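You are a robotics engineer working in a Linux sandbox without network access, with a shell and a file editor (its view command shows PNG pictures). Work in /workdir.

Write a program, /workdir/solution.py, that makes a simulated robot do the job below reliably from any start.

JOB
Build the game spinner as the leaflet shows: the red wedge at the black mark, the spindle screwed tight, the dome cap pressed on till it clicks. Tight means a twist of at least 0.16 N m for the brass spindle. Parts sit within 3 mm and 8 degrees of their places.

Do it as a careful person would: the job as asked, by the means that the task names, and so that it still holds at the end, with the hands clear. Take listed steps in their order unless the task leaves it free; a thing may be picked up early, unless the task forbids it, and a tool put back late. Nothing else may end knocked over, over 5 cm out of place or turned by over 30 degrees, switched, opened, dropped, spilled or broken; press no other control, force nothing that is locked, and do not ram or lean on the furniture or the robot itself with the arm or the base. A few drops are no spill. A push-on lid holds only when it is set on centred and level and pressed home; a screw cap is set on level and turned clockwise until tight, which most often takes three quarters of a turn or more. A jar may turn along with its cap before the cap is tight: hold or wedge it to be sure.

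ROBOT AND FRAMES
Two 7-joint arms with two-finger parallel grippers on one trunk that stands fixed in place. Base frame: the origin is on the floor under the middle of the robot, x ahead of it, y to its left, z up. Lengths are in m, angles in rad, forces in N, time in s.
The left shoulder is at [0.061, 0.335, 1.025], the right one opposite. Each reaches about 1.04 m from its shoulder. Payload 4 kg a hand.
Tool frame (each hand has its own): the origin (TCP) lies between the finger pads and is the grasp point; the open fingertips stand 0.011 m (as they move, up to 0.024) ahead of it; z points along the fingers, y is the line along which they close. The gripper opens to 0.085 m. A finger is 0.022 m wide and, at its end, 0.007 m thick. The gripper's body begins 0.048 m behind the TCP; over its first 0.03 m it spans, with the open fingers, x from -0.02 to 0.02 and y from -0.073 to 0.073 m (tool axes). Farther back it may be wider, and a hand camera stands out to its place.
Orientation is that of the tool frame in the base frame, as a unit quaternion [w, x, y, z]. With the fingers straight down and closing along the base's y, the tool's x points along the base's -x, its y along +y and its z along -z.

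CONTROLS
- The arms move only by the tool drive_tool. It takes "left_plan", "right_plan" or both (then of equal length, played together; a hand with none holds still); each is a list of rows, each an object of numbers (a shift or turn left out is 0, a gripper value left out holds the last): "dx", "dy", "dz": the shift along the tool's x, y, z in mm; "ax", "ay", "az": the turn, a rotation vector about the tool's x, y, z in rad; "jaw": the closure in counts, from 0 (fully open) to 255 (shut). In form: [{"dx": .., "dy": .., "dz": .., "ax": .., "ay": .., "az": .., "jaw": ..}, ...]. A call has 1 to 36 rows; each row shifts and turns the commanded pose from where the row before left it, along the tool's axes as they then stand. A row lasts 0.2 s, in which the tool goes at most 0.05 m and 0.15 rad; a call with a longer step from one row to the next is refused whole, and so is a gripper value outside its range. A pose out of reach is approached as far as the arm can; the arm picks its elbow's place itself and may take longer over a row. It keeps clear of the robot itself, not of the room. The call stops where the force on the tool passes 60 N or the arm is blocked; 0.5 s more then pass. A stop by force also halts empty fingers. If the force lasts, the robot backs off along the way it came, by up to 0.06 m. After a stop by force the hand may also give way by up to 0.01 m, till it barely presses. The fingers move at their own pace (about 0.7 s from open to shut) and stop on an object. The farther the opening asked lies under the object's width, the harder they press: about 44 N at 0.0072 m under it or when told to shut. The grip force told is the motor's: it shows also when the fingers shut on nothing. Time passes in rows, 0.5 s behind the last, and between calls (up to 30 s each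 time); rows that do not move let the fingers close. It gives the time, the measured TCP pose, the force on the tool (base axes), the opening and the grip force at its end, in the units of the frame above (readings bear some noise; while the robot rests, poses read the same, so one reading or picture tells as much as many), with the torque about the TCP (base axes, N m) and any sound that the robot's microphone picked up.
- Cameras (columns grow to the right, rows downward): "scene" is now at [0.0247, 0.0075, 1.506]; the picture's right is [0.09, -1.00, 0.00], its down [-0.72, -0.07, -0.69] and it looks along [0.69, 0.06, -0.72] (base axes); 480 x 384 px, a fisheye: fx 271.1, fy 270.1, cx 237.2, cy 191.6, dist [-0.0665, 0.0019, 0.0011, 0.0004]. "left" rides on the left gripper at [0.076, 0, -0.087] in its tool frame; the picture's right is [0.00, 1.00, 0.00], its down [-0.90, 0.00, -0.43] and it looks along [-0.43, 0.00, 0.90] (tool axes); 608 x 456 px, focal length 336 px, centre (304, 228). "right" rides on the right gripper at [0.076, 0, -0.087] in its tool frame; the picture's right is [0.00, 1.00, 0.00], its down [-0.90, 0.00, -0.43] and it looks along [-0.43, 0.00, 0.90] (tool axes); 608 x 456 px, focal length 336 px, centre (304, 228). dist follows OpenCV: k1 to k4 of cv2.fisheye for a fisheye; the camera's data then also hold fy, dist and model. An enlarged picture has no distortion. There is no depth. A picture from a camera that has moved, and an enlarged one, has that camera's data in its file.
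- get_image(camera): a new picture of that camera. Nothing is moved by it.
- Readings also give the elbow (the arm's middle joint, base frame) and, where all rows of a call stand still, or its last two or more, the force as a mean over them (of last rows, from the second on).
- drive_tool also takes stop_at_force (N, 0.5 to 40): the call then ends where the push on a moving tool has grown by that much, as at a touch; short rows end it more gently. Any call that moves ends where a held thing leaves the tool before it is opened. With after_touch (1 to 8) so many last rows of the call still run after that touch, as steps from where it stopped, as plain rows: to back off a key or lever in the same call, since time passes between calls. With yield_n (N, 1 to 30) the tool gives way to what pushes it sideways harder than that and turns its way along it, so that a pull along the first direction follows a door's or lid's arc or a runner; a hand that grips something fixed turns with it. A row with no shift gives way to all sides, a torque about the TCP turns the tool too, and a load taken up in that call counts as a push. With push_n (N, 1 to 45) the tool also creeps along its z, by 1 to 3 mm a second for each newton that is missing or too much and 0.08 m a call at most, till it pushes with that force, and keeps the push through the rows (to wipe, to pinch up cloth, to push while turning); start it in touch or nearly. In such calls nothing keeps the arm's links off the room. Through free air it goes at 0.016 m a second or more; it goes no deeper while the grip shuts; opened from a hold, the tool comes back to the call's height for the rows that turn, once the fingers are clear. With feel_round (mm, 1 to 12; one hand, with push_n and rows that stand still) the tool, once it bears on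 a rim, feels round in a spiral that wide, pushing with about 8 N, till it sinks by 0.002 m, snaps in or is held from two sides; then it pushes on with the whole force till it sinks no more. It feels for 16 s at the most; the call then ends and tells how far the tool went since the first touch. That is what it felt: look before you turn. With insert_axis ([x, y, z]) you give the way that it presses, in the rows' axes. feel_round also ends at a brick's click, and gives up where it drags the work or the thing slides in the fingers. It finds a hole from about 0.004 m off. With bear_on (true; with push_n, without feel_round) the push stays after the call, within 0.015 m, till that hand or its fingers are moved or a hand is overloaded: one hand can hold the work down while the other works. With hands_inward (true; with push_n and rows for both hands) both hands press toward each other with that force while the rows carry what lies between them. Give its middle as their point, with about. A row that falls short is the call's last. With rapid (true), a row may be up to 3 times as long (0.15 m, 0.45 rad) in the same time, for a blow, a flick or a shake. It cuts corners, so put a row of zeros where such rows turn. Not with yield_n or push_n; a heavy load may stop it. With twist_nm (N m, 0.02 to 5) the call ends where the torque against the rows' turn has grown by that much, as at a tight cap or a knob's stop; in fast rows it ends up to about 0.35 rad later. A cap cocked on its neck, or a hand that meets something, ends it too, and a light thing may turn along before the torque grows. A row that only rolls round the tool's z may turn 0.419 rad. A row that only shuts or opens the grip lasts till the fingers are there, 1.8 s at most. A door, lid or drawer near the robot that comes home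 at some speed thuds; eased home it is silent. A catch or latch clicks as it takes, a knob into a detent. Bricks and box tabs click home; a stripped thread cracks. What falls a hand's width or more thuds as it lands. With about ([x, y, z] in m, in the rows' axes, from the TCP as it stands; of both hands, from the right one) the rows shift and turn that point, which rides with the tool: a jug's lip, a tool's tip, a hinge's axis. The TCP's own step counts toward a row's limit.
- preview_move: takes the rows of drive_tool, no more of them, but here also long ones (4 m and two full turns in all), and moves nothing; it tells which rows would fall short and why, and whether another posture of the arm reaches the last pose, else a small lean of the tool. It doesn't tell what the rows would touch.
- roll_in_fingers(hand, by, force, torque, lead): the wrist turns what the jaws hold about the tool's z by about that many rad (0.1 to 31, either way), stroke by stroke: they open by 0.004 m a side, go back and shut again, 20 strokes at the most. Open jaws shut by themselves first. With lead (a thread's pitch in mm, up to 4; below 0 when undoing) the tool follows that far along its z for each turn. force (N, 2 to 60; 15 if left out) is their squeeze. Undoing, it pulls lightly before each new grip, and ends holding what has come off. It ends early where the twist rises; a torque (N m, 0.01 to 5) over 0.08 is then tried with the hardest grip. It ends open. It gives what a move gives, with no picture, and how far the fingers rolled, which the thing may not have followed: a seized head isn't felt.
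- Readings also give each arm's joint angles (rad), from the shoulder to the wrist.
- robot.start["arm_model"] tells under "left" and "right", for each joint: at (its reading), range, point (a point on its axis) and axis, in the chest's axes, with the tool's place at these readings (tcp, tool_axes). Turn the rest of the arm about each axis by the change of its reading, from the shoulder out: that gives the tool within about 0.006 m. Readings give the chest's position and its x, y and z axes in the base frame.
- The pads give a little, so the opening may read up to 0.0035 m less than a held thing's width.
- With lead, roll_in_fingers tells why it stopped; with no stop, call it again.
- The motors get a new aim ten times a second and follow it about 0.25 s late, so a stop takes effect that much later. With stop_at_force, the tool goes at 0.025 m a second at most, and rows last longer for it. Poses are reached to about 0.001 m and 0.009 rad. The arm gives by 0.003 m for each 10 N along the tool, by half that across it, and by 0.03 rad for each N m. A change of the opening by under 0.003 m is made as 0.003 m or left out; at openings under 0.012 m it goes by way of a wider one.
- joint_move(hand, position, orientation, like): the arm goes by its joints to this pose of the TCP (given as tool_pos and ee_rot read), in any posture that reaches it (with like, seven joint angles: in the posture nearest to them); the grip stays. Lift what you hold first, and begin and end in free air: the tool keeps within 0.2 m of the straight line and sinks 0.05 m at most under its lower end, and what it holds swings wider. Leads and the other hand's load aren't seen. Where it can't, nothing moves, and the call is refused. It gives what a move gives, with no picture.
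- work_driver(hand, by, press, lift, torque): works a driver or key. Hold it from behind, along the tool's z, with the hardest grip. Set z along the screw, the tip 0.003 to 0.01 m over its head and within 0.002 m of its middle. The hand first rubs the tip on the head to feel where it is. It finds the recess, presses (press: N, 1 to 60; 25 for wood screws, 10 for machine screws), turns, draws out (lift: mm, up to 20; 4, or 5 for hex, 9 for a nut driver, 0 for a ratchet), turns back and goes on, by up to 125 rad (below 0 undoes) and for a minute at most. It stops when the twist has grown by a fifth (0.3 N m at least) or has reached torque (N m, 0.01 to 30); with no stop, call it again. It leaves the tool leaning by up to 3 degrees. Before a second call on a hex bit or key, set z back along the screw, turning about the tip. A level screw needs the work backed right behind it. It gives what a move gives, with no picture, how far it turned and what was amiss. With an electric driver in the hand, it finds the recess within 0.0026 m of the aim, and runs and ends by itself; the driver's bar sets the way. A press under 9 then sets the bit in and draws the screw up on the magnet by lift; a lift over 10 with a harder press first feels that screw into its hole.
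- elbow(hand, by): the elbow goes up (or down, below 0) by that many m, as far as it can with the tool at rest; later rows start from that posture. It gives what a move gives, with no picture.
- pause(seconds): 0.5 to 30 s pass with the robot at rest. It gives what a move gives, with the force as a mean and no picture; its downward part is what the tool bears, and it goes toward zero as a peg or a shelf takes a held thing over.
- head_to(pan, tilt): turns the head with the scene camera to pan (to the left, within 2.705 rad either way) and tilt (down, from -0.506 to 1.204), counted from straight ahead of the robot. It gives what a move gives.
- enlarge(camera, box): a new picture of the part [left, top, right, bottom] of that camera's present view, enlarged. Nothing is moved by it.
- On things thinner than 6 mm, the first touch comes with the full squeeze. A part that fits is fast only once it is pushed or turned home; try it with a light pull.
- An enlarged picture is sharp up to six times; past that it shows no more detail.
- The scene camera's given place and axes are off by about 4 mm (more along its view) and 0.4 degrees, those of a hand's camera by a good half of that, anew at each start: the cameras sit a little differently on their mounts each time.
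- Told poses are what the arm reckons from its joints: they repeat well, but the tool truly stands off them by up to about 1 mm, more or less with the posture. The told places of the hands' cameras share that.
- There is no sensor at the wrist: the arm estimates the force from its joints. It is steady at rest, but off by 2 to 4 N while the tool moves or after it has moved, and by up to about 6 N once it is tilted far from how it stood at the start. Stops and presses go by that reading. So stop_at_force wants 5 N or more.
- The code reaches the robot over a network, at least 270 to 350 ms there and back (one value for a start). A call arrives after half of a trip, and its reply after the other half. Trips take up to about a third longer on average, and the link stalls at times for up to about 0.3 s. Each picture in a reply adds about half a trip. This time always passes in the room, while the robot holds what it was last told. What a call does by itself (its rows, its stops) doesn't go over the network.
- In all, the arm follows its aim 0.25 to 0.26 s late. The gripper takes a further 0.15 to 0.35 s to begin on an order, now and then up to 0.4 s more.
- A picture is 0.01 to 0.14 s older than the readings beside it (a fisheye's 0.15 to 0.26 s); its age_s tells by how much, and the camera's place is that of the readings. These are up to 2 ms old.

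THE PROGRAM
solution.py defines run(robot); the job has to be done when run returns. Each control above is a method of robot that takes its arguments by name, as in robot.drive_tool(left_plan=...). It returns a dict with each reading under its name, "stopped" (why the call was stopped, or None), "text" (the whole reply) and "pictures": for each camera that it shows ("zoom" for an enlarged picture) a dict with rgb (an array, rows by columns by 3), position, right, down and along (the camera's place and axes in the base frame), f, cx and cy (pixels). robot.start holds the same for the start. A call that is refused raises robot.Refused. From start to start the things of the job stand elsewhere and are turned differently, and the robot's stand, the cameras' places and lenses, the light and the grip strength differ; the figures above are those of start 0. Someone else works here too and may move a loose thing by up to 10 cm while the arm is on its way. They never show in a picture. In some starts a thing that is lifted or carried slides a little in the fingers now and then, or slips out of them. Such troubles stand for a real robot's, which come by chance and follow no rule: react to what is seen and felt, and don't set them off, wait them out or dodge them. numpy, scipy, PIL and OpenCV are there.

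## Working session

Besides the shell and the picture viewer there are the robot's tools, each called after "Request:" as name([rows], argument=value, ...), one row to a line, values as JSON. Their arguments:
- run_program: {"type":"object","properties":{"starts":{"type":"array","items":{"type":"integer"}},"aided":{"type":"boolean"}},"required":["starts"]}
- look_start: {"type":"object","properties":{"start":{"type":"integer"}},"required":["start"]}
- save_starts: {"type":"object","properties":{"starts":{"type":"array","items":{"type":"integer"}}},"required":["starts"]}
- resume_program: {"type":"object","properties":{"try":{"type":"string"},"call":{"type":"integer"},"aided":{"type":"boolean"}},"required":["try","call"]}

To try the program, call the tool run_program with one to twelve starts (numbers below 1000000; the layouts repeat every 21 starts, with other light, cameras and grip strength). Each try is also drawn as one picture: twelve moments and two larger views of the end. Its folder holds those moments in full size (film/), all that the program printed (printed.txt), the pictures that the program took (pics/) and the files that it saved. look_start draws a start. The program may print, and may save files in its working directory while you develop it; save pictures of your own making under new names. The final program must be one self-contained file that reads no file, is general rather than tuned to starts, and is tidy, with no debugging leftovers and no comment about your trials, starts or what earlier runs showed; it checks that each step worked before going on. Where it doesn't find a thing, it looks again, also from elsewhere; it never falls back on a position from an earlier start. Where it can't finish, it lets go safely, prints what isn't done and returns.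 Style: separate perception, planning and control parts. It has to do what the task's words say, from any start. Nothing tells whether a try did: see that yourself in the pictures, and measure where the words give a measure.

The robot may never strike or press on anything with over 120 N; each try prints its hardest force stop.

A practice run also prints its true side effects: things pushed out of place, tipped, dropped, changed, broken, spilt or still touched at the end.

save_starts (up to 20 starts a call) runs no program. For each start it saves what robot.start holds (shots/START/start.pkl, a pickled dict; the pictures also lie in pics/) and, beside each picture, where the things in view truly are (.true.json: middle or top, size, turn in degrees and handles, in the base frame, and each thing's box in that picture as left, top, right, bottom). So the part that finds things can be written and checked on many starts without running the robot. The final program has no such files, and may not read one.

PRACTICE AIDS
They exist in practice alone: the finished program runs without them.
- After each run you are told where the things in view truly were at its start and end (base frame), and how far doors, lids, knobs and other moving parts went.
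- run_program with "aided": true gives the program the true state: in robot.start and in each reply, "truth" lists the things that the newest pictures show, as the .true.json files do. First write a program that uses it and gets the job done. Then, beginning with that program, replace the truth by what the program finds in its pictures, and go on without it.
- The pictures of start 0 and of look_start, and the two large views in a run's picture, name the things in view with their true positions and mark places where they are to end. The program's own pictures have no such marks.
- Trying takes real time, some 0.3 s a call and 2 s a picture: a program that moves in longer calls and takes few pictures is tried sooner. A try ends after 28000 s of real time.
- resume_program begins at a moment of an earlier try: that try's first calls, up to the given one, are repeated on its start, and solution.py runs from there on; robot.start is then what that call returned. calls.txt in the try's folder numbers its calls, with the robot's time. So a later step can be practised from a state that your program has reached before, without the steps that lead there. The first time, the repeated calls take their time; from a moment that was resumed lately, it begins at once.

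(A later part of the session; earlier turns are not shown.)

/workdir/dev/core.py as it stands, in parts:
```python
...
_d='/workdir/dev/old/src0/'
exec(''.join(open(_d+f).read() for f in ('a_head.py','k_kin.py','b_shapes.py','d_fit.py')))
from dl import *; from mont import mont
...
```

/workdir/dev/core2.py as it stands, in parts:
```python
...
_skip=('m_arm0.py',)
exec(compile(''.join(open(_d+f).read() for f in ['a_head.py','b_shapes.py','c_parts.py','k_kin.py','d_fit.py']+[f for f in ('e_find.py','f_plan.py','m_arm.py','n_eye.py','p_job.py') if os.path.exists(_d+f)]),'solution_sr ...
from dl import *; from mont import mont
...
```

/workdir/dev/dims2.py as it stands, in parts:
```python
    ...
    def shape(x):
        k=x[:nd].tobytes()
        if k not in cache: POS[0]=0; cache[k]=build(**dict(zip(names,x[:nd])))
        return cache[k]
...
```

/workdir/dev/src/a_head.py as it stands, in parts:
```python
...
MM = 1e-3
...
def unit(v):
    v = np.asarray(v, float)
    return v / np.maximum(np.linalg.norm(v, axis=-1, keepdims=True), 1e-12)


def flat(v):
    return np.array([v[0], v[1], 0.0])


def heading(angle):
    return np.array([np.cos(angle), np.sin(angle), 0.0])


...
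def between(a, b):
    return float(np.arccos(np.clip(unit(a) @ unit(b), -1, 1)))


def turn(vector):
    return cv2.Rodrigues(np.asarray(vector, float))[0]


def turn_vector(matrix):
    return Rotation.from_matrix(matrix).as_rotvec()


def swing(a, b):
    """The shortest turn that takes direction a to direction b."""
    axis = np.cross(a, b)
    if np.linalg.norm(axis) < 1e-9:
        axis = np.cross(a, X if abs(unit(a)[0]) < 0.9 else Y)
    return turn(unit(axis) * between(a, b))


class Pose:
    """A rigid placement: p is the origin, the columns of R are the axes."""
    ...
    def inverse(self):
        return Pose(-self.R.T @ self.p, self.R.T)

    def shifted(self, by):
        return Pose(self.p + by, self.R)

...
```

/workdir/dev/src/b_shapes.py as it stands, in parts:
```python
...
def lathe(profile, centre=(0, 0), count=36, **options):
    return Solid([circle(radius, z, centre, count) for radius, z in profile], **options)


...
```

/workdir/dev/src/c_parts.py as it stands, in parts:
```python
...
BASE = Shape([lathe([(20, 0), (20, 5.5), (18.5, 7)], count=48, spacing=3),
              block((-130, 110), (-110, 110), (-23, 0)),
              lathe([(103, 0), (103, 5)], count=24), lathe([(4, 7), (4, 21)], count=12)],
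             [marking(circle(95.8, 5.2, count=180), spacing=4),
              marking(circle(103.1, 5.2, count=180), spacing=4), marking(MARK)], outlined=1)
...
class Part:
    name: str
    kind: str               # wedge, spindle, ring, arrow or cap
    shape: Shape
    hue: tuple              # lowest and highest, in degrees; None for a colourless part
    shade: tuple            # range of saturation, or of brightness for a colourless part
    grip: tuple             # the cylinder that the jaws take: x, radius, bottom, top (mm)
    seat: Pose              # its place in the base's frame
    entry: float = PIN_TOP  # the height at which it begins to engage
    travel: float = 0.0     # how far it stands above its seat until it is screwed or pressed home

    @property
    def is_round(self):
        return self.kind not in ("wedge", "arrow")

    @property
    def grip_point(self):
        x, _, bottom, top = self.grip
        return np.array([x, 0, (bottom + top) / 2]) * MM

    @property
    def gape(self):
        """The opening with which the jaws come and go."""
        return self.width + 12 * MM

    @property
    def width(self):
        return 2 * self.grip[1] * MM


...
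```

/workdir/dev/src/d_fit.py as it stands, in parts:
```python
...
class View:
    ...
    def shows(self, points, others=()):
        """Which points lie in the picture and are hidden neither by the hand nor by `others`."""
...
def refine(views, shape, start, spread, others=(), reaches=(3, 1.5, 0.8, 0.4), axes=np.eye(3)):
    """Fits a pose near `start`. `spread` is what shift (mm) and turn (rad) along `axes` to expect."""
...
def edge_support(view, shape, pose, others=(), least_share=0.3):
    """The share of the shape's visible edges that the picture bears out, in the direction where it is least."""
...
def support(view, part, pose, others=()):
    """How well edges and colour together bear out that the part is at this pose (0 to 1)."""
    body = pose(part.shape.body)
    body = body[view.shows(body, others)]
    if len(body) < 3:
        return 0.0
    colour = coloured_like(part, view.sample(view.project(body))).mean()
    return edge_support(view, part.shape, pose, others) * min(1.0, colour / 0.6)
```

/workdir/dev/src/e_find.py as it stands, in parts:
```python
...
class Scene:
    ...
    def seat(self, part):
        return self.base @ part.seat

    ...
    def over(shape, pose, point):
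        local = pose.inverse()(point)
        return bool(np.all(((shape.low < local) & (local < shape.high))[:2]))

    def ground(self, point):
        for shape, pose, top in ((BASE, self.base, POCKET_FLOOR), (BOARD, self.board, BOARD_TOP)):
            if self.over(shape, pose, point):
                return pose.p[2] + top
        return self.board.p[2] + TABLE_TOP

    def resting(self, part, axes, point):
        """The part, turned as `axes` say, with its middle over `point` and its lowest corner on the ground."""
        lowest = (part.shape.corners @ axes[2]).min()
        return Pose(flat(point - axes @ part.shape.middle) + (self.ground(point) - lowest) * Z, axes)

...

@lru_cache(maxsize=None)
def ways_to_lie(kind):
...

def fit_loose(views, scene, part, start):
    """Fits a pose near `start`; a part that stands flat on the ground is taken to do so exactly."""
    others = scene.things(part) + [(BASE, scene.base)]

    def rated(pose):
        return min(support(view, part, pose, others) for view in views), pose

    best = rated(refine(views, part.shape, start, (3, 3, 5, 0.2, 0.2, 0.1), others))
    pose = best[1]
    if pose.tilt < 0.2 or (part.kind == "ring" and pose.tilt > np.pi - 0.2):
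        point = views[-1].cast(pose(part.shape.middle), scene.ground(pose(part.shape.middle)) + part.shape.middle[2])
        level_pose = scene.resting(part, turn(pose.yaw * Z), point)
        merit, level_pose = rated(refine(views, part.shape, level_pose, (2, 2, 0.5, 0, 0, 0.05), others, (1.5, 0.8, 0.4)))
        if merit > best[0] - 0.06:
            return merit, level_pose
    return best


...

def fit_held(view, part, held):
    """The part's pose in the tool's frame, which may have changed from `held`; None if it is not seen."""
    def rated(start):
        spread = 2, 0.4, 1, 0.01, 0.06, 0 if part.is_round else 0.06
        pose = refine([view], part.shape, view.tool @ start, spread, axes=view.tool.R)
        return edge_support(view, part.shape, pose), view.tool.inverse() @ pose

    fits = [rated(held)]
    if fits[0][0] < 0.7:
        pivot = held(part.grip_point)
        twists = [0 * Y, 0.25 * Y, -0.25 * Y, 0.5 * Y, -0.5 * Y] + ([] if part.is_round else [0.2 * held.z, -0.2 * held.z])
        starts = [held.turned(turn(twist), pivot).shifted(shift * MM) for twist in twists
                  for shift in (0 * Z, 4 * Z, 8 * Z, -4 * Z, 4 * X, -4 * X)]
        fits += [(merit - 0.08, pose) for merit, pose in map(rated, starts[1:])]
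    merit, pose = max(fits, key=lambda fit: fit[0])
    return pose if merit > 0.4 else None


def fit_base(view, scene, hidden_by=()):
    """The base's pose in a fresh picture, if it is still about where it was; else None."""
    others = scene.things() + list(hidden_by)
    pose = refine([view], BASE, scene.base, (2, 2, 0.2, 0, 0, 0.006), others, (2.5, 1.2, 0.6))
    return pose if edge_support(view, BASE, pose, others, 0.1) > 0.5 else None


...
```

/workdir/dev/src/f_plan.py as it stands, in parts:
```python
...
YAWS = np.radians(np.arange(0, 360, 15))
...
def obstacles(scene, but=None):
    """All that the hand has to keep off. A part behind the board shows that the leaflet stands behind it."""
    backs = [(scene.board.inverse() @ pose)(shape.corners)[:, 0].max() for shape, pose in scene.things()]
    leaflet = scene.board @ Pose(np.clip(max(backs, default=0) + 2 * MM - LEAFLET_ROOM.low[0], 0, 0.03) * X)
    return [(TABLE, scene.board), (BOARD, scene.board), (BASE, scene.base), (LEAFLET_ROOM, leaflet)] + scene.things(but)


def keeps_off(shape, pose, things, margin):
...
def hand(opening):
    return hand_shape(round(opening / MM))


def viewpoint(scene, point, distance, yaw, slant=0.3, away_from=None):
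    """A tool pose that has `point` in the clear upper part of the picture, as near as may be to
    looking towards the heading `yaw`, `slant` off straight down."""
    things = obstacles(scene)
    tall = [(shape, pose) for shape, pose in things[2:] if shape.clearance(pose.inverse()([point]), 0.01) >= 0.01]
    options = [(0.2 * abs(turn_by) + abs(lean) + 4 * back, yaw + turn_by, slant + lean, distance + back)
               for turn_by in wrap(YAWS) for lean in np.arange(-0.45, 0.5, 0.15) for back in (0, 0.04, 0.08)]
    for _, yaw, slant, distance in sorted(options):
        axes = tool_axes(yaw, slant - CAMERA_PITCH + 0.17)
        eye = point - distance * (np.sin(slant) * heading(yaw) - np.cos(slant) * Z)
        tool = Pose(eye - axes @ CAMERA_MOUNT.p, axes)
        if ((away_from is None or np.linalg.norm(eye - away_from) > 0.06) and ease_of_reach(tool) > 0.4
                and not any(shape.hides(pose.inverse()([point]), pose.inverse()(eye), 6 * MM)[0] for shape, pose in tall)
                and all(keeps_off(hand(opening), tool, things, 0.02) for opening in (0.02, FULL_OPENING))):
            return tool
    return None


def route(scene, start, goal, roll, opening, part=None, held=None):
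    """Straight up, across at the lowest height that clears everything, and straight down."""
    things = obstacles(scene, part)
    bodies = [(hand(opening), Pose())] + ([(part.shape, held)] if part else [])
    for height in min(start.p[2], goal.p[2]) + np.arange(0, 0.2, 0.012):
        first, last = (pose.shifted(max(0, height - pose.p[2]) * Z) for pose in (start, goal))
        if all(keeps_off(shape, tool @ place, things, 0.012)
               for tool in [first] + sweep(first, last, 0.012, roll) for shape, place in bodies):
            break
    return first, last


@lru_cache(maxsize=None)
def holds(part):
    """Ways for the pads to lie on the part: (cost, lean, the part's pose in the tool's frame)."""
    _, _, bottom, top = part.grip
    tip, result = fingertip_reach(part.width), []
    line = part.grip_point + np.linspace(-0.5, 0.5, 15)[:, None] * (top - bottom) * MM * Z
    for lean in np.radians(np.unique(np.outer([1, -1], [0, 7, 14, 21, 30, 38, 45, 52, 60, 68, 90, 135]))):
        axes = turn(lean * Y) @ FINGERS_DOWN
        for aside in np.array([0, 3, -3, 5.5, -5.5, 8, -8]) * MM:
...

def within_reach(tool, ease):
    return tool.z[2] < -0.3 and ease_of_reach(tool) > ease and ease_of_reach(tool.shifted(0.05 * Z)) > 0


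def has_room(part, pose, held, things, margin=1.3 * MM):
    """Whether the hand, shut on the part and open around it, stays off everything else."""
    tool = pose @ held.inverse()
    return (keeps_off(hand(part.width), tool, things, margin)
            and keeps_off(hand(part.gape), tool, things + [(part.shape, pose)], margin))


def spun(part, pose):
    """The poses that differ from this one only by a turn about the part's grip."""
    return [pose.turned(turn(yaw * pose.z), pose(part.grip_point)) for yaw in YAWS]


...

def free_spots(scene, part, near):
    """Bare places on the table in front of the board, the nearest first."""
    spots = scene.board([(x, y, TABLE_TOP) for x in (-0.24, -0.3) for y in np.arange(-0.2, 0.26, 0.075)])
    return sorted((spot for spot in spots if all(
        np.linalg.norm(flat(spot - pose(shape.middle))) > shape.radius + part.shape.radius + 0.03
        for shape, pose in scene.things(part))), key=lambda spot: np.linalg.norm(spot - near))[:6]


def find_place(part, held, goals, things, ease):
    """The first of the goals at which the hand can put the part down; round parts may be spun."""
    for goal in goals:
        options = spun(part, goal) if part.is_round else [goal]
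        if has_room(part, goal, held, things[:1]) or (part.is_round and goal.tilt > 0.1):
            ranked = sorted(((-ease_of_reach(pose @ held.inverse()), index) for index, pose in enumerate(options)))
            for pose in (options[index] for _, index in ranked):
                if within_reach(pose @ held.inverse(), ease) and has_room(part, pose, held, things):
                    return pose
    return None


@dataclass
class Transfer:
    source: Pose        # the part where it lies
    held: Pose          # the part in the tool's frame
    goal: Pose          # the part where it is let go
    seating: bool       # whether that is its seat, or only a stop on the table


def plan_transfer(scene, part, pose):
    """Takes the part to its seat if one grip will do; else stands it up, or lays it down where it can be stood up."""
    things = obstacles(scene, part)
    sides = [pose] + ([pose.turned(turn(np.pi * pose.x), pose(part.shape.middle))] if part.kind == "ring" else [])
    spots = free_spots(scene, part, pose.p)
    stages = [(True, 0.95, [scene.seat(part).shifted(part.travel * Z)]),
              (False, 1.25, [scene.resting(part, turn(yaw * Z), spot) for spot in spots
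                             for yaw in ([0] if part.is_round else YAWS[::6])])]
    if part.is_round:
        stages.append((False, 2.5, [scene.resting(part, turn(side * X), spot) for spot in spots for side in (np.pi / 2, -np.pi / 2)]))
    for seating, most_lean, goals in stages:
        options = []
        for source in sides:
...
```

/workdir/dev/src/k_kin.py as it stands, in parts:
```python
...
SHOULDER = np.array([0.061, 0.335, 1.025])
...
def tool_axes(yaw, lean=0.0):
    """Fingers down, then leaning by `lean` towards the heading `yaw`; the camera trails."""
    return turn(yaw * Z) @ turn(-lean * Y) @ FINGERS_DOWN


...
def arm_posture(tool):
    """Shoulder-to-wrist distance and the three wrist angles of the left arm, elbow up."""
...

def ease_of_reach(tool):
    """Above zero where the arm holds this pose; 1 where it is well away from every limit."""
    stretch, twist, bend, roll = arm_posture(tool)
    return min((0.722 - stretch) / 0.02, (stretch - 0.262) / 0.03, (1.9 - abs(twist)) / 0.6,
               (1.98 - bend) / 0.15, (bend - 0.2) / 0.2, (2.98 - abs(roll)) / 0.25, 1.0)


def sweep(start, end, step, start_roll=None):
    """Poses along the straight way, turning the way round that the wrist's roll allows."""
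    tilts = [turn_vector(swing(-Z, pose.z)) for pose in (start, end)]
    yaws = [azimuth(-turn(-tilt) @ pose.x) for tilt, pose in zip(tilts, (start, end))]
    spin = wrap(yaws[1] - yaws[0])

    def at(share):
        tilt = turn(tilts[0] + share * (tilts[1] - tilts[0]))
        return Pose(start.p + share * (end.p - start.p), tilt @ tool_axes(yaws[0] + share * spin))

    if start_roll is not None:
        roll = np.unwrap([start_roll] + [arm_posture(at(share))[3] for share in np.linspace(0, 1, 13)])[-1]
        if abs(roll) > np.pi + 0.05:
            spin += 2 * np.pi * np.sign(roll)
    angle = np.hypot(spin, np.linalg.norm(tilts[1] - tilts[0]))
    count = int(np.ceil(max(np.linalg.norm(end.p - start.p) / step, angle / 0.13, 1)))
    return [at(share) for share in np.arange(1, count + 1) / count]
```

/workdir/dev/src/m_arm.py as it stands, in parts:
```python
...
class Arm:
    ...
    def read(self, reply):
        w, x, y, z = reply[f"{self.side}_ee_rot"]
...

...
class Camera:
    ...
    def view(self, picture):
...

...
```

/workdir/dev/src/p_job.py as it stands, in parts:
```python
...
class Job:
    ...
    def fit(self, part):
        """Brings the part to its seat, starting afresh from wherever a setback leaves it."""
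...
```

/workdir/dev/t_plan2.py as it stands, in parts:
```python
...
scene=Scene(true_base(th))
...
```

```bash
cd /workdir/dev; python3 - <<'EOF'
def sub(f,*pairs):
    s=open('src/'+f).read()
    for p in pairs:
        if len(p)==2:
            assert s.count(p[0])==1,(f,p[0],s.count(p[0])); s=s.replace(p[0],p[1])
        else:
            a=s.index(p[0]); b=s.index(p[1],a) if p[1] else len(s); s=s[:a]+p[2]+s[b:]
    open('src/'+f,'w').write(s)
open('sub.py','w').write('''def sub(f,*pairs):
    f=f if '/' in f else '/workdir/dev/src/'+f
    s=open(f).read()
    for p in pairs:
        if len(p)==2:
            assert s.count(p[0])==1,(f,p[0],s.count(p[0])); s=s.replace(p[0],p[1])
        else:
            a=s.index(p[0]); b=s.index(p[1],a) if p[1] else len(s); s=s[:a]+p[2]+s[b:]
    open(f,'w').write(s)
''')
sub('c_parts.py',("lathe([(103, 0), (103, 5)], count=24)","lathe([(103, 0), (103, 4)], count=24)"))
sub('d_fit.py',("    body = body[view.shows(body, others)]\n","    body = body[view.shows(body + 4 * MM * unit(view.camera.p - body), others)]\n"))
sub('k_kin.py',
 ("def ease_of_reach","def sweep",'''def ease_of_fold(posture):
    """Above zero where the arm is not folded too tightly and its wrist is not near flipping over."""
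    stretch, twist, bend, _ = posture
    return min((stretch - 0.262) / 0.04, (1.9 - abs(twist)) / 0.6, (bend - 0.2) / 0.2)


def ease_of_reach(tool):
    """Above zero where the arm holds this pose; 1 where it is well away from every limit."""
    stretch, _, bend, roll = posture = arm_posture(tool)
    return min(ease_of_fold(posture), (0.722 - stretch) / 0.02, (1.98 - bend) / 0.15, (2.98 - abs(roll)) / 0.6, 1.0)


'''),
 ("    angle = np.hypot(spin, np.linalg.norm(tilts[1] - tilts[0]))\n","    angle = abs(spin) + np.linalg.norm(tilts[1] - tilts[0])\n"),
 ("angle / 0.13, 1)))\n    return [at(share) for share in np.arange(1, count + 1) / count]\n",'''angle / 0.14, 1)))
    return [at(share) for share in np.arange(1, count + 1) / count]


def trace(start, corners, step, roll):
    """Poses straight from corner to corner, with each corner given twice so that it is not cut."""
    poses = [start]
    for corner in corners:
        poses += sweep(poses[-1], corner, step, roll) + [corner]
        roll = arm_posture(corner)[3]
    return poses[1:]
'''))
sub('e_find.py',
 ("def fit_loose(","    best = rated(refine(views",'''def shows_bore(part, pose, eye):
    """From 0 where a ring is seen edge-on, as any pair of corners may look, to 1 where its bore is plain."""
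    return np.clip(abs(unit(eye - pose(part.shape.middle)) @ pose.z) / 0.2 - 1, 0, 1) if part.kind == "ring" else 1.0


def fit_loose(views, scene, part, start):
    """Fits a pose near `start`; a part that stands flat on the ground is taken to do so exactly."""
    others = scene.things(part) + [(BASE, scene.base)]

    def rated(pose):
        in_sight = min(view.shows(pose(part.shape.corners)).mean() for view in views)
        bore = max(shows_bore(part, pose, view.camera.p) for view in views)
        return min(support(view, part, pose, others) for view in views) * min(1, in_sight / 0.8) * (0.62 + 0.38 * bore), pose

'''),
 ("def fit_held(","def fit_base(",'''def fit_held(view, part, held):
    """The part's pose in the tool's frame, which may have changed from `held`; None if it is not seen."""
    def rated(handicap, twist, shift):
        start = held.turned(turn(twist), held(part.grip_point)).shifted(shift * MM)
        spread = 1.5, 0.3, 1 if handicap > 0.05 else 0.4, 0.008, 0.05, 0 if part.is_round else 0.05
        pose = refine([view], part.shape, view.tool @ start, spread, axes=view.tool.R)
        return edge_support(view, part.shape, pose) - handicap, view.tool.inverse() @ pose

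    spins = [0] if part.is_round else np.arange(-4, 5) * 0.06
    fits = [rated(0.1 * abs(spin), spin * held.z, 0 * Z) for spin in spins]
    if max(merit for merit, _ in fits) < 0.7:
        fits += [rated(0.08, pitch * Y + spin * held.z, shift) for pitch in (0, 0.12, -0.12, 0.3, -0.3, 0.5, -0.5)
                 for spin in (spins if pitch == 0 else [0]) for shift in (0 * Z, 4 * Z, 8 * Z, -2.5 * Z, 4 * X, -4 * X)]
    merit, pose = max(fits, key=lambda fit: fit[0])
    return pose if merit > 0.35 else None


'''))
sub('f_plan.py',
 ("def viewpoint(","    things = obstacles(scene)\n",'''def viewpoint(scene, point, distance, yaw, slant=0.3, suits=lambda eye: True):
    """A tool pose that has `point` in the clear upper part of the picture, as near as may be to
    looking towards the heading `yaw`, `slant` off straight down, from a place that `suits`."""
'''),
 ("        if ((away_from is None or np.linalg.norm(eye - away_from) > 0.06) and ease_of_reach(tool) > 0.4\n","        if (suits(eye) and ease_of_reach(tool) > 0.5\n"),
 ("def route(","@lru_cache",'''def route(scene, start, goal, roll, opening, part=None, held=None):
    """The corners of a way straight up, across at the lowest height that clears everything, and
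    straight down. It bulges away from the shoulder where the arm would fold too tightly."""
    things = obstacles(scene, part)
    bodies = [(hand(opening), Pose())] + ([(part.shape, held)] if part else [])
    ways = []
    for bulge in (0, 0.06, 0.12, 0.18):
        for height in min(start.p[2], goal.p[2]) + np.arange(0, 0.2, 0.012):
            first, last = (pose.shifted(max(0, height - pose.p[2]) * Z) for pose in (start, goal))
            corners = [first] + [pose.shifted(bulge * unit(flat(pose.p - SHOULDER))) for pose in (first, last) if bulge] + [last]
            poses = [first] + trace(first, corners[1:], 0.012, roll)
            if all(keeps_off(shape, tool @ place, things, 0.012) for tool in poses for shape, place in bodies):
                break
        ways.append((min(ease_of_fold(arm_posture(tool)) for tool in poses), corners))
        if ways[-1][0] > min(0.1, *(ease_of_fold(arm_posture(tool)) - 0.1 for tool in (first, last))):
            return corners
    return max(ways, key=lambda way: way[0])[1]


'''),
 ("def within_reach(","def has_room(",'''def awkwardness(tool):
    """What it costs to work with the tool at this pose; infinite where the arm cannot."""
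    ease, slope = ease_of_reach(tool), between(tool.z, -Z)
    if slope > 1.1 or ease < 0.03 or ease_of_reach(tool.shifted(0.05 * Z)) < 0:
        return np.inf
    return slope ** 2 + 0.3 * (1 - ease) ** 2


'''),
 ("def free_spots(",None,'''def free_spots(scene, part, near):
    """Bare, level places on the board or the table, the handiest first."""
    room = part.shape.radius + 0.025

    def bare(spot):
        around = [spot + room * heading(yaw) for yaw in YAWS[::2]]
        return (np.ptp([scene.ground(point) for point in around]) < MM and not scene.over(BASE, scene.base, spot)
                and all(np.linalg.norm(flat(spot - pose(shape.middle))) > shape.radius + room for shape, pose in scene.things(part)))

    spots = scene.board([(x, y, 0) for x in np.arange(-0.335, 0.04, 0.035) for y in np.arange(-0.245, 0.25, 0.035)])
    return sorted(filter(bare, spots), key=lambda spot: (
        np.linalg.norm(spot - near) + 4 * abs(np.linalg.norm(flat(spot - SHOULDER)) - 0.48)))[:12:3]


def seat_places(scene, part):
    goal = scene.seat(part).shifted(part.travel * Z)
    return spun(part, goal) if part.is_round else [goal]


def table_places(scene, part, held, spots, tilts):
    """Poses on the spots with the part tilted by one of `tilts`, and the hand as upright as that allows."""
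    places = []
    for yaw in YAWS[::2]:
        axes = tool_axes(yaw) @ held.R
        righting = turn_vector(swing(axes[:, 2], Z))
        for tilt in tilts:
            righted = turn(righting - tilt * unit(righting)) @ axes
            places += [scene.resting(part, righted, spot) for spot in spots]
    return places


def best_place(part, held, places, things):
    """The least awkward of the places at which the hand has room to let the part go: (cost, pose)."""
    costs = [awkwardness(place @ held.inverse()) for place in places]
    for index in np.argsort(costs, kind="stable")[:24]:
        if costs[index] < np.inf and has_room(part, places[index], held, things):
            return costs[index], places[index]
    return np.inf, None


def grips(part, pose, most_lean):
    """Ways to take the part at this pose, the cheapest first: (cost, the part's pose, its pose in the tool's frame)."""
    sides = [pose] + ([pose.turned(turn(np.pi * pose.x), pose(part.shape.middle))] if part.kind == "ring" else [])
    options = []
    for side in sides:
        for turned in spun(part, side):
            reach = {}
            for cost, lean, held in holds(part):
                if lean not in reach:
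                    reach[lean] = awkwardness(turned @ held.inverse()) if abs(lean) < most_lean else np.inf
                if reach[lean] < np.inf:
                    grip = (turned, held) if part.is_round else (side, held @ turned.inverse() @ side)
                    options.append((cost + reach[lean], *grip))
    return sorted(options, key=lambda option: option[0])


@dataclass
class Transfer:
    source: Pose        # the part where it lies
    held: Pose          # the part in the tool's frame
    goal: Pose          # the part where it is let go
    seating: bool       # whether that is its seat, or only a stop on the table


def plan_transfer(scene, part, pose):
    """Takes the part to its seat if one grip will do; else stands it up, or lays it down where it can be stood up."""
    things, spots = obstacles(scene, part), free_spots(scene, part, pose.p)
    stages = [(True, 0.95, lambda held: seat_places(scene, part)),
              (False, 1.6, lambda held: table_places(scene, part, held, spots, part.safe_tilts))]
    if part.is_round:
        stages.append((False, 2.5, lambda held: table_places(scene, part, held, spots, [np.pi / 2])))
    for seating, most_lean, places in stages:
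        least, best, tried = np.inf, None, {}
        for cost, source, held in grips(part, pose, most_lean):
            if cost + min([value for value in tried.values() if value < np.inf], default=0) - 0.1 * part.is_round > least - 0.1 or len(tried) > 150:
                break
            if held not in tried and has_room(part, source, held, things):
                tried[held], goal = best_place(part, held, places(held), things)
                if cost + tried[held] < least:
                    least, best = cost + tried[held], Transfer(source, held, goal, seating)
        if best:
            return best
    return None
'''))
sub('c_parts.py',
 ("    @property\n    def grip_point",'''    @property
    def safe_tilts(self):
        """Tilts from which it drops back upright when it is let go on the table."""
        return {"ring": (0, 0.4, 0.75), "cap": (0, 0.3)}.get(self.kind, (0,))

    @property
    def grip_point'''))
EOF
grep -n "within_reach\|find_place" src/*.py; cat t_plan2.py
```

```text
src/p_job.py:228:            if not (within_reach(tool, 0) and has_room(part, goal, self.held, obstacles(scene, part), 0.3 * MM)):
src/p_job.py:249:            goal = find_place(part, self.held, goals, obstacles(scene, part)[1:], 0.05) or goals[0]
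from core2 import *
import time,pickle
th=start_truth(11); 
def desc(tr):
    if tr is None: return 'NONE'
    a=tr.source@tr.held.inverse(); b=tr.goal@tr.held.inverse()
    return '%s%d/%d'%('S' if tr.seating else ('U' if tr.goal.tilt<0.1 else 'L'),np.degrees(between(a.z,-Z)).round(),np.degrees(between(b.z,-Z)).round())
scene=Scene(true_base(th))
for p in WEDGES+[ARROW]: scene.loose[p]=true_pose(p,th)
for xy in ((0.3,0.12),(0.32,0.35),(0.42,0.2),(0.5,0.4),(0.52,0.1),(0.4,0.6)):
    o=[];T=time.time()
    for az in range(0,360,45):
        pose=scene.resting(SPINDLE,turn(np.radians(az)*Z)@turn(np.pi/2*Y),np.array([*xy,0.75]))
        tr=plan_transfer(scene,SPINDLE,pose); o.append(desc(tr))
    print(xy,o,round((time.time()-T)/8,1))
print(tr.held.p*1e3,tr.held(SPINDLE.grip_point)*1e3)
scene.fitted=[SPINDLE]
for part,R,x in ((COLLAR,turn(np.pi/2*Y),-0.1697),(CAP,turn(np.pi*Y),-0.3),(CAP,turn(np.pi/2*Y),-0.3),(CAP,turn(np.pi/2*X),-0.3),(BUSH,turn(np.pi/2*X),-0.3),(BUSH,turn(-0.77*Y),-0.172),(BUSH,turn(0.68*Y),0.143)):
    T=time.time(); pose=scene.resting(part,scene.board.R@R,scene.board([x,0,0])); scene.loose[part]=pose
    tr=plan_transfer(scene,part,pose); del scene.loose[part]
    print(part.name,desc(tr),tr and tr.held(part.grip_point)*1e3,round(time.time()-T,1))
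```

```bash
cd /workdir/dev; wc -l src/*.py; cat mk.sh; cat src/a_head.py src/b_shapes.py src/c_parts.py
```

```text
   84 src/a_head.py
  111 src/b_shapes.py
   99 src/c_parts.py
  160 src/d_fit.py
  288 src/e_find.py
  205 src/f_plan.py
   93 src/k_kin.py
  104 src/m_arm.py
   49 src/m_arm0.py
  346 src/p_job.py
 1539 total
#!/bin/bash
cd /workdir/dev; cat src/{a_head,b_shapes,c_parts,k_kin,d_fit,e_find,f_plan,m_arm,p_job}.py $1 > ../solution.py; python3 -m py_compile ../solution.py
from contextlib import suppress
from dataclasses import dataclass
from functools import lru_cache

import cv2
import numpy as np
from scipy.spatial.transform import Rotation

MM = 1e-3
X, Y, Z = np.eye(3)


# --------------------------------------------------------------------------------------
# Geometry
# --------------------------------------------------------------------------------------

def unit(v):
    v = np.asarray(v, float)
    return v / np.maximum(np.linalg.norm(v, axis=-1, keepdims=True), 1e-12)


def flat(v):
    return np.array([v[0], v[1], 0.0])


def heading(angle):
    return np.array([np.cos(angle), np.sin(angle), 0.0])


def azimuth(v):
    return float(np.arctan2(v[1], v[0]))


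def wrap(angle):
    return (angle + np.pi) % (2 * np.pi) - np.pi


def between(a, b):
    return float(np.arccos(np.clip(unit(a) @ unit(b), -1, 1)))


def turn(vector):
    return cv2.Rodrigues(np.asarray(vector, float))[0]


def turn_vector(matrix):
    return Rotation.from_matrix(matrix).as_rotvec()


def swing(a, b):
    """The shortest turn that takes direction a to direction b."""
    axis = np.cross(a, b)
    if np.linalg.norm(axis) < 1e-9:
        axis = np.cross(a, X if abs(unit(a)[0]) < 0.9 else Y)
    return turn(unit(axis) * between(a, b))


class Pose:
    """A rigid placement: p is the origin, the columns of R are the axes."""

    def __init__(self, p=(0, 0, 0), R=np.eye(3)):
        self.p, self.R = np.array(p, float), np.array(R, float)

    def __matmul__(self, other):
        return Pose(self.p + self.R @ other.p, self.R @ other.R)

    def __call__(self, points):
        return np.asarray(points, float) @ self.R.T + self.p

    def inverse(self):
        return Pose(-self.R.T @ self.p, self.R.T)

    def shifted(self, by):
        return Pose(self.p + by, self.R)

    def turned(self, matrix, about):
        return Pose(about + matrix @ (self.p - about), matrix @ self.R)

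    x = property(lambda self: self.R[:, 0])
    y = property(lambda self: self.R[:, 1])
    z = property(lambda self: self.R[:, 2])
    yaw = property(lambda self: azimuth(self.x))
    tilt = property(lambda self: between(self.z, Z))


# --------------------------------------------------------------------------------------
# Shapes: convex solids, given in mm, and the edges that a camera sees of them
# --------------------------------------------------------------------------------------

def circle(radius, z=0.0, centre=(0, 0), count=36):
    angles = np.arange(count) * 2 * np.pi / count
    return np.column_stack([centre[0] + radius * np.cos(angles), centre[1] + radius * np.sin(angles),
                            np.full(count, z)])


def level(outline, z):
    return np.column_stack([outline, np.full(len(outline), z)])


def edge_pieces(starts, ends, first, second, sharp, spacing):
    """Rows of middle, extent, the two adjoining face normals and a flag for a visible crease."""
    counts = np.maximum(1, np.round(np.linalg.norm(ends - starts, axis=1) / spacing)).astype(int)
    index = np.repeat(np.arange(len(starts)), counts)
    number = np.concatenate([np.arange(n) + 0.5 for n in counts])[:, None]
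    extent = ((ends - starts) / counts[:, None])[index]
    return np.column_stack([starts[index] + number * extent, extent, first[index], second[index],
                            np.broadcast_to(sharp, len(starts))[index]])


def marking(path, normal=Z, spacing=2.0, closed=True):
    """A line that is seen from the side of `normal`: the mouth of a hole, a printed outline."""
    path = np.array([*path, path[0]] if closed else path, float)
    normals = np.tile(normal, (len(path) - 1, 1))
    return edge_pieces(path[:-1], path[1:], normals, normals, True, spacing)


class Solid:
    """A convex solid through anticlockwise outlines at rising heights."""

    def __init__(self, outlines, spacing=2.0, creased=True):
        rings = np.array(outlines, float)
        onward = np.roll(rings, -1, 1)
        sides = unit(np.cross(onward[1:] - rings[:-1], rings[1:] - onward[:-1]))
        count = rings.shape[1]
        stack = np.concatenate([np.tile(-Z, (1, count, 1)), sides, np.tile(Z, (1, count, 1))])
        rims = rings, onward, stack[:-1], stack[1:]
        risers = rings[:-1], rings[1:], np.roll(sides, 1, 1), sides
        starts, ends, first, second = (np.concatenate([a.reshape(-1, 3), b.reshape(-1, 3)])
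                                       for a, b in zip(rims, risers))
        sharp = creased & ((first * second).sum(1) < 0.75)
        self.edges = edge_pieces(starts, ends, first, second, sharp, spacing)
        self.corners = rings.reshape(-1, 3) * MM
        self.normals = np.concatenate([sides.reshape(-1, 3), [-Z, Z]])
        self.offsets = (self.corners @ self.normals.T).max(0)

    def hides(self, points, eye, swell):
        """Which points have this solid, swollen by `swell`, between themselves and the eye."""
        depth = self.offsets + swell - points @ self.normals.T
        rate = (eye - points) @ self.normals.T
        crossing = depth / np.where(np.abs(rate) < 1e-12, 1e-12, rate)
        enter = np.where(rate < 0, crossing, 0).max(1)
        leave = np.where(rate >= 0, crossing, 1).min(1)
        return enter < leave

    def clearance(self, points):
        return (points @ self.normals.T - self.offsets).max(1)


def lathe(profile, centre=(0, 0), count=36, **options):
    return Solid([circle(radius, z, centre, count) for radius, z in profile], **options)


def prism(outline, bottom, top, **options):
    return Solid([level(outline, bottom), level(outline, top)], **options)


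def rectangle(xs, ys):
    (x0, x1), (y0, y1) = sorted(xs), sorted(ys)
    return [(x0, y0), (x1, y0), (x1, y1), (x0, y1)]


def block(xs, ys, zs, **options):
    return prism(rectangle(xs, ys), *zs, **options)


class Shape:
    """A rigid thing. The first `outlined` solids and the markings give the edges to look for."""

    def __init__(self, solids, markings=(), outlined=None):
        self.solids = solids
        edges = np.concatenate([solid.edges for solid in solids[:outlined]] + list(markings))
        self.points, self.extents = edges[:, :3] * MM, edges[:, 3:6] * MM
        self.first, self.second, self.sharp = edges[:, 6:9], edges[:, 9:12], edges[:, 12] > 0
        self.corners = np.concatenate([solid.corners for solid in solids])
        self.low, self.high = self.corners.min(0), self.corners.max(0)
        self.middle = (self.low + self.high) / 2
        self.radius = np.linalg.norm(self.corners - self.middle, axis=1).max()
        body = solids[0].corners
        self.body = 0.75 * body + 0.25 * body.mean(0)

    def hides(self, points, eye, swell):
        return np.any([solid.hides(points, eye, swell) for solid in self.solids], axis=0)

    def clearance(self, points, most):
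        """How far the nearest of the points stays off the shape, up to `most`."""
        near = points[np.all((points > self.low - most) & (points < self.high + most), axis=1)]
        return min([most] + [solid.clearance(near).min() for solid in self.solids if len(near)])

    def seen_edges(self, eye):
        """Indices of the contours and creases that are seen from `eye`."""
        sight = eye - self.points
        first, second = (self.first * sight).sum(1) > 0, (self.second * sight).sum(1) > 0
        index = np.flatnonzero((first ^ second) | (self.sharp & first & second))
        return index[~self.hides(self.points[index], eye, -0.12 * MM)]


# --------------------------------------------------------------------------------------
# The kit and its leaflet. The base's frame lies in the wheel's middle, on the pockets'
# floor, with x pointing away from the black mark.
# --------------------------------------------------------------------------------------

POCKET_FLOOR, BOARD_TOP, TABLE_TOP = -1 * MM, -23 * MM, -34 * MM
HUB_TOP, STUD_TOP, PIN_TOP = 7 * MM, 21 * MM, 75 * MM
THREAD_LEAD, TIGHTENING_TORQUE = 1.3, 0.27
MARK = np.array([[-125.0, 13.2, 0.5], [-125.0, -13.2, 0.5], [-106.1, 0.0, 0.5]])

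BASE = Shape([lathe([(20, 0), (20, 5.5), (18.5, 7)], count=48, spacing=3),
              block((-130, 110), (-110, 110), (-23, 0)),
              lathe([(103, 0), (103, 4)], count=24), lathe([(4, 7), (4, 21)], count=12)],
             [marking(circle(95.8, 5.2, count=180), spacing=4),
              marking(circle(103.1, 5.2, count=180), spacing=4), marking(MARK)], outlined=1)
BOARD = Shape([block((-165, 135), (-315, 315), (-34, -23), spacing=4)])
TABLE = Shape([block((-900, 900), (-900, 900), (-200, -34), spacing=900)])
LEAFLET_ROOM = Shape([Solid([level(rectangle((153, 500), (-260, 260)), -34),
                             level(rectangle((300, 500), (-260, 260)), 280)], spacing=20)])


def wedge_shape():
    arc = np.linspace(-1, 1, 9) * np.arcsin(34.75 / 95.2)
    outline = np.concatenate([[(20.6, 6.6), (20.6, -6.6)], 95.2 * np.column_stack([np.cos(arc), np.sin(arc)])])
    return Shape([prism(outline, 0.5, 7.4), lathe([(6.4, 7.4), (6.4, 24)], (64, 0), 24, creased=False),
                  lathe([(7.2, 24), (5, 27)], (64, 0), 24)])


def ring_shape(radius, height):
    return Shape([lathe([(radius, 0), (radius, height)])],
                 [marking(circle(4.5, height)), marking(circle(4.5, 0), -Z)])


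def arrow_shape():
    return Shape([block((-62.7, 56.3), (-5.9, 5.9), (0.2, 4.7), creased=False), lathe([(13, 0), (13, 13)]),
                  prism([(56.3, -14.7), (81.9, 0), (56.3, 14.7)], 0.2, 4.7, creased=False),
                  prism([(-81.9, 14.7), (-81.9, -14.7), (-62.7, -6.1), (-62.7, 6.1)], 0.2, 4.7, creased=False)],
                 [marking(circle(4.5, 13))])


@dataclass(frozen=True, eq=False)
class Part:
    name: str
    kind: str               # wedge, spindle, ring, arrow or cap
    shape: Shape
    hue: tuple              # lowest and highest, in degrees; None for a colourless part
    shade: tuple            # range of saturation, or of brightness for a colourless part
    grip: tuple             # the cylinder that the jaws take: x, radius, bottom, top (mm)
    seat: Pose              # its place in the base's frame
    entry: float = PIN_TOP  # the height at which it begins to engage
    travel: float = 0.0     # how far it stands above its seat until it is screwed or pressed home

    @property
    def is_round(self):
        return self.kind not in ("wedge", "arrow")

    @property
    def safe_tilts(self):
        """Tilts from which it drops back upright when it is let go on the table."""
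        return {"ring": (0, 0.4, 0.75), "cap": (0, 0.3)}.get(self.kind, (0,))

    @property
    def grip_point(self):
        x, _, bottom, top = self.grip
        return np.array([x, 0, (bottom + top) / 2]) * MM

    @property
    def gape(self):
        """The opening with which the jaws come and go."""
        return self.width + 12 * MM

    @property
    def width(self):
        return 2 * self.grip[1] * MM


def seat(height, degrees=0):
    return Pose(height * MM * Z, turn(np.radians(degrees) * Z))


WEDGE = wedge_shape()
WEDGES = [Part(f"{colour} wedge", "wedge", WEDGE, hue, (saturation, 1), (64, 7, 10, 26), seat(-1, degrees), HUB_TOP)
          for colour, hue, saturation, degrees in (
              ("purple", (245, 295), 0.25, 45), ("yellow", (40, 65), 0.52, 90),
              ("teal", (163, 195), 0.3, 135), ("red", (-18, 10), 0.4, 180),
              ("orange", (11, 32), 0.52, -135), ("blue", (197, 240), 0.28, -90),
              ("pink", (300, 340), 0.25, -45), ("green", (105, 160), 0.28, 0))]
SPINDLE = Part("spindle", "spindle",
               Shape([lathe([(13.3, 0), (13.3, 22.5), (11.8, 24)]), lathe([(4, 24), (4, 66.8), (2.8, 68)], count=24)],
                     [marking(circle(4.2, 0), -Z)]),
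               (25, 58), (0.5, 1), (0, 13.3, 2, 22.5), seat(7), STUD_TOP, 8 * MM)
BUSH = Part("bush", "ring", ring_shape(12, 10), None, (0.45, 3), (0, 12, 0, 10), seat(31))
ARROW = Part("arrow", "arrow", arrow_shape(), None, (0, 0.42), (0, 13, 0, 13), seat(41, -90))
COLLAR = Part("collar", "ring", ring_shape(10.5, 9), None, (0.12, 0.88), (0, 10.5, 0, 9), seat(54))
CAP = Part("dome cap", "cap", Shape([lathe([(11, 0), (11, 15), (7, 20)])], [marking(circle(4.2, 0), -Z)]),
           (-18, 10), (0.4, 1), (0, 11, 0, 15), seat(66), travel=1.5 * MM)
LEAFLET_ORDER = [SPINDLE, *WEDGES, BUSH, ARROW, COLLAR, CAP]
```

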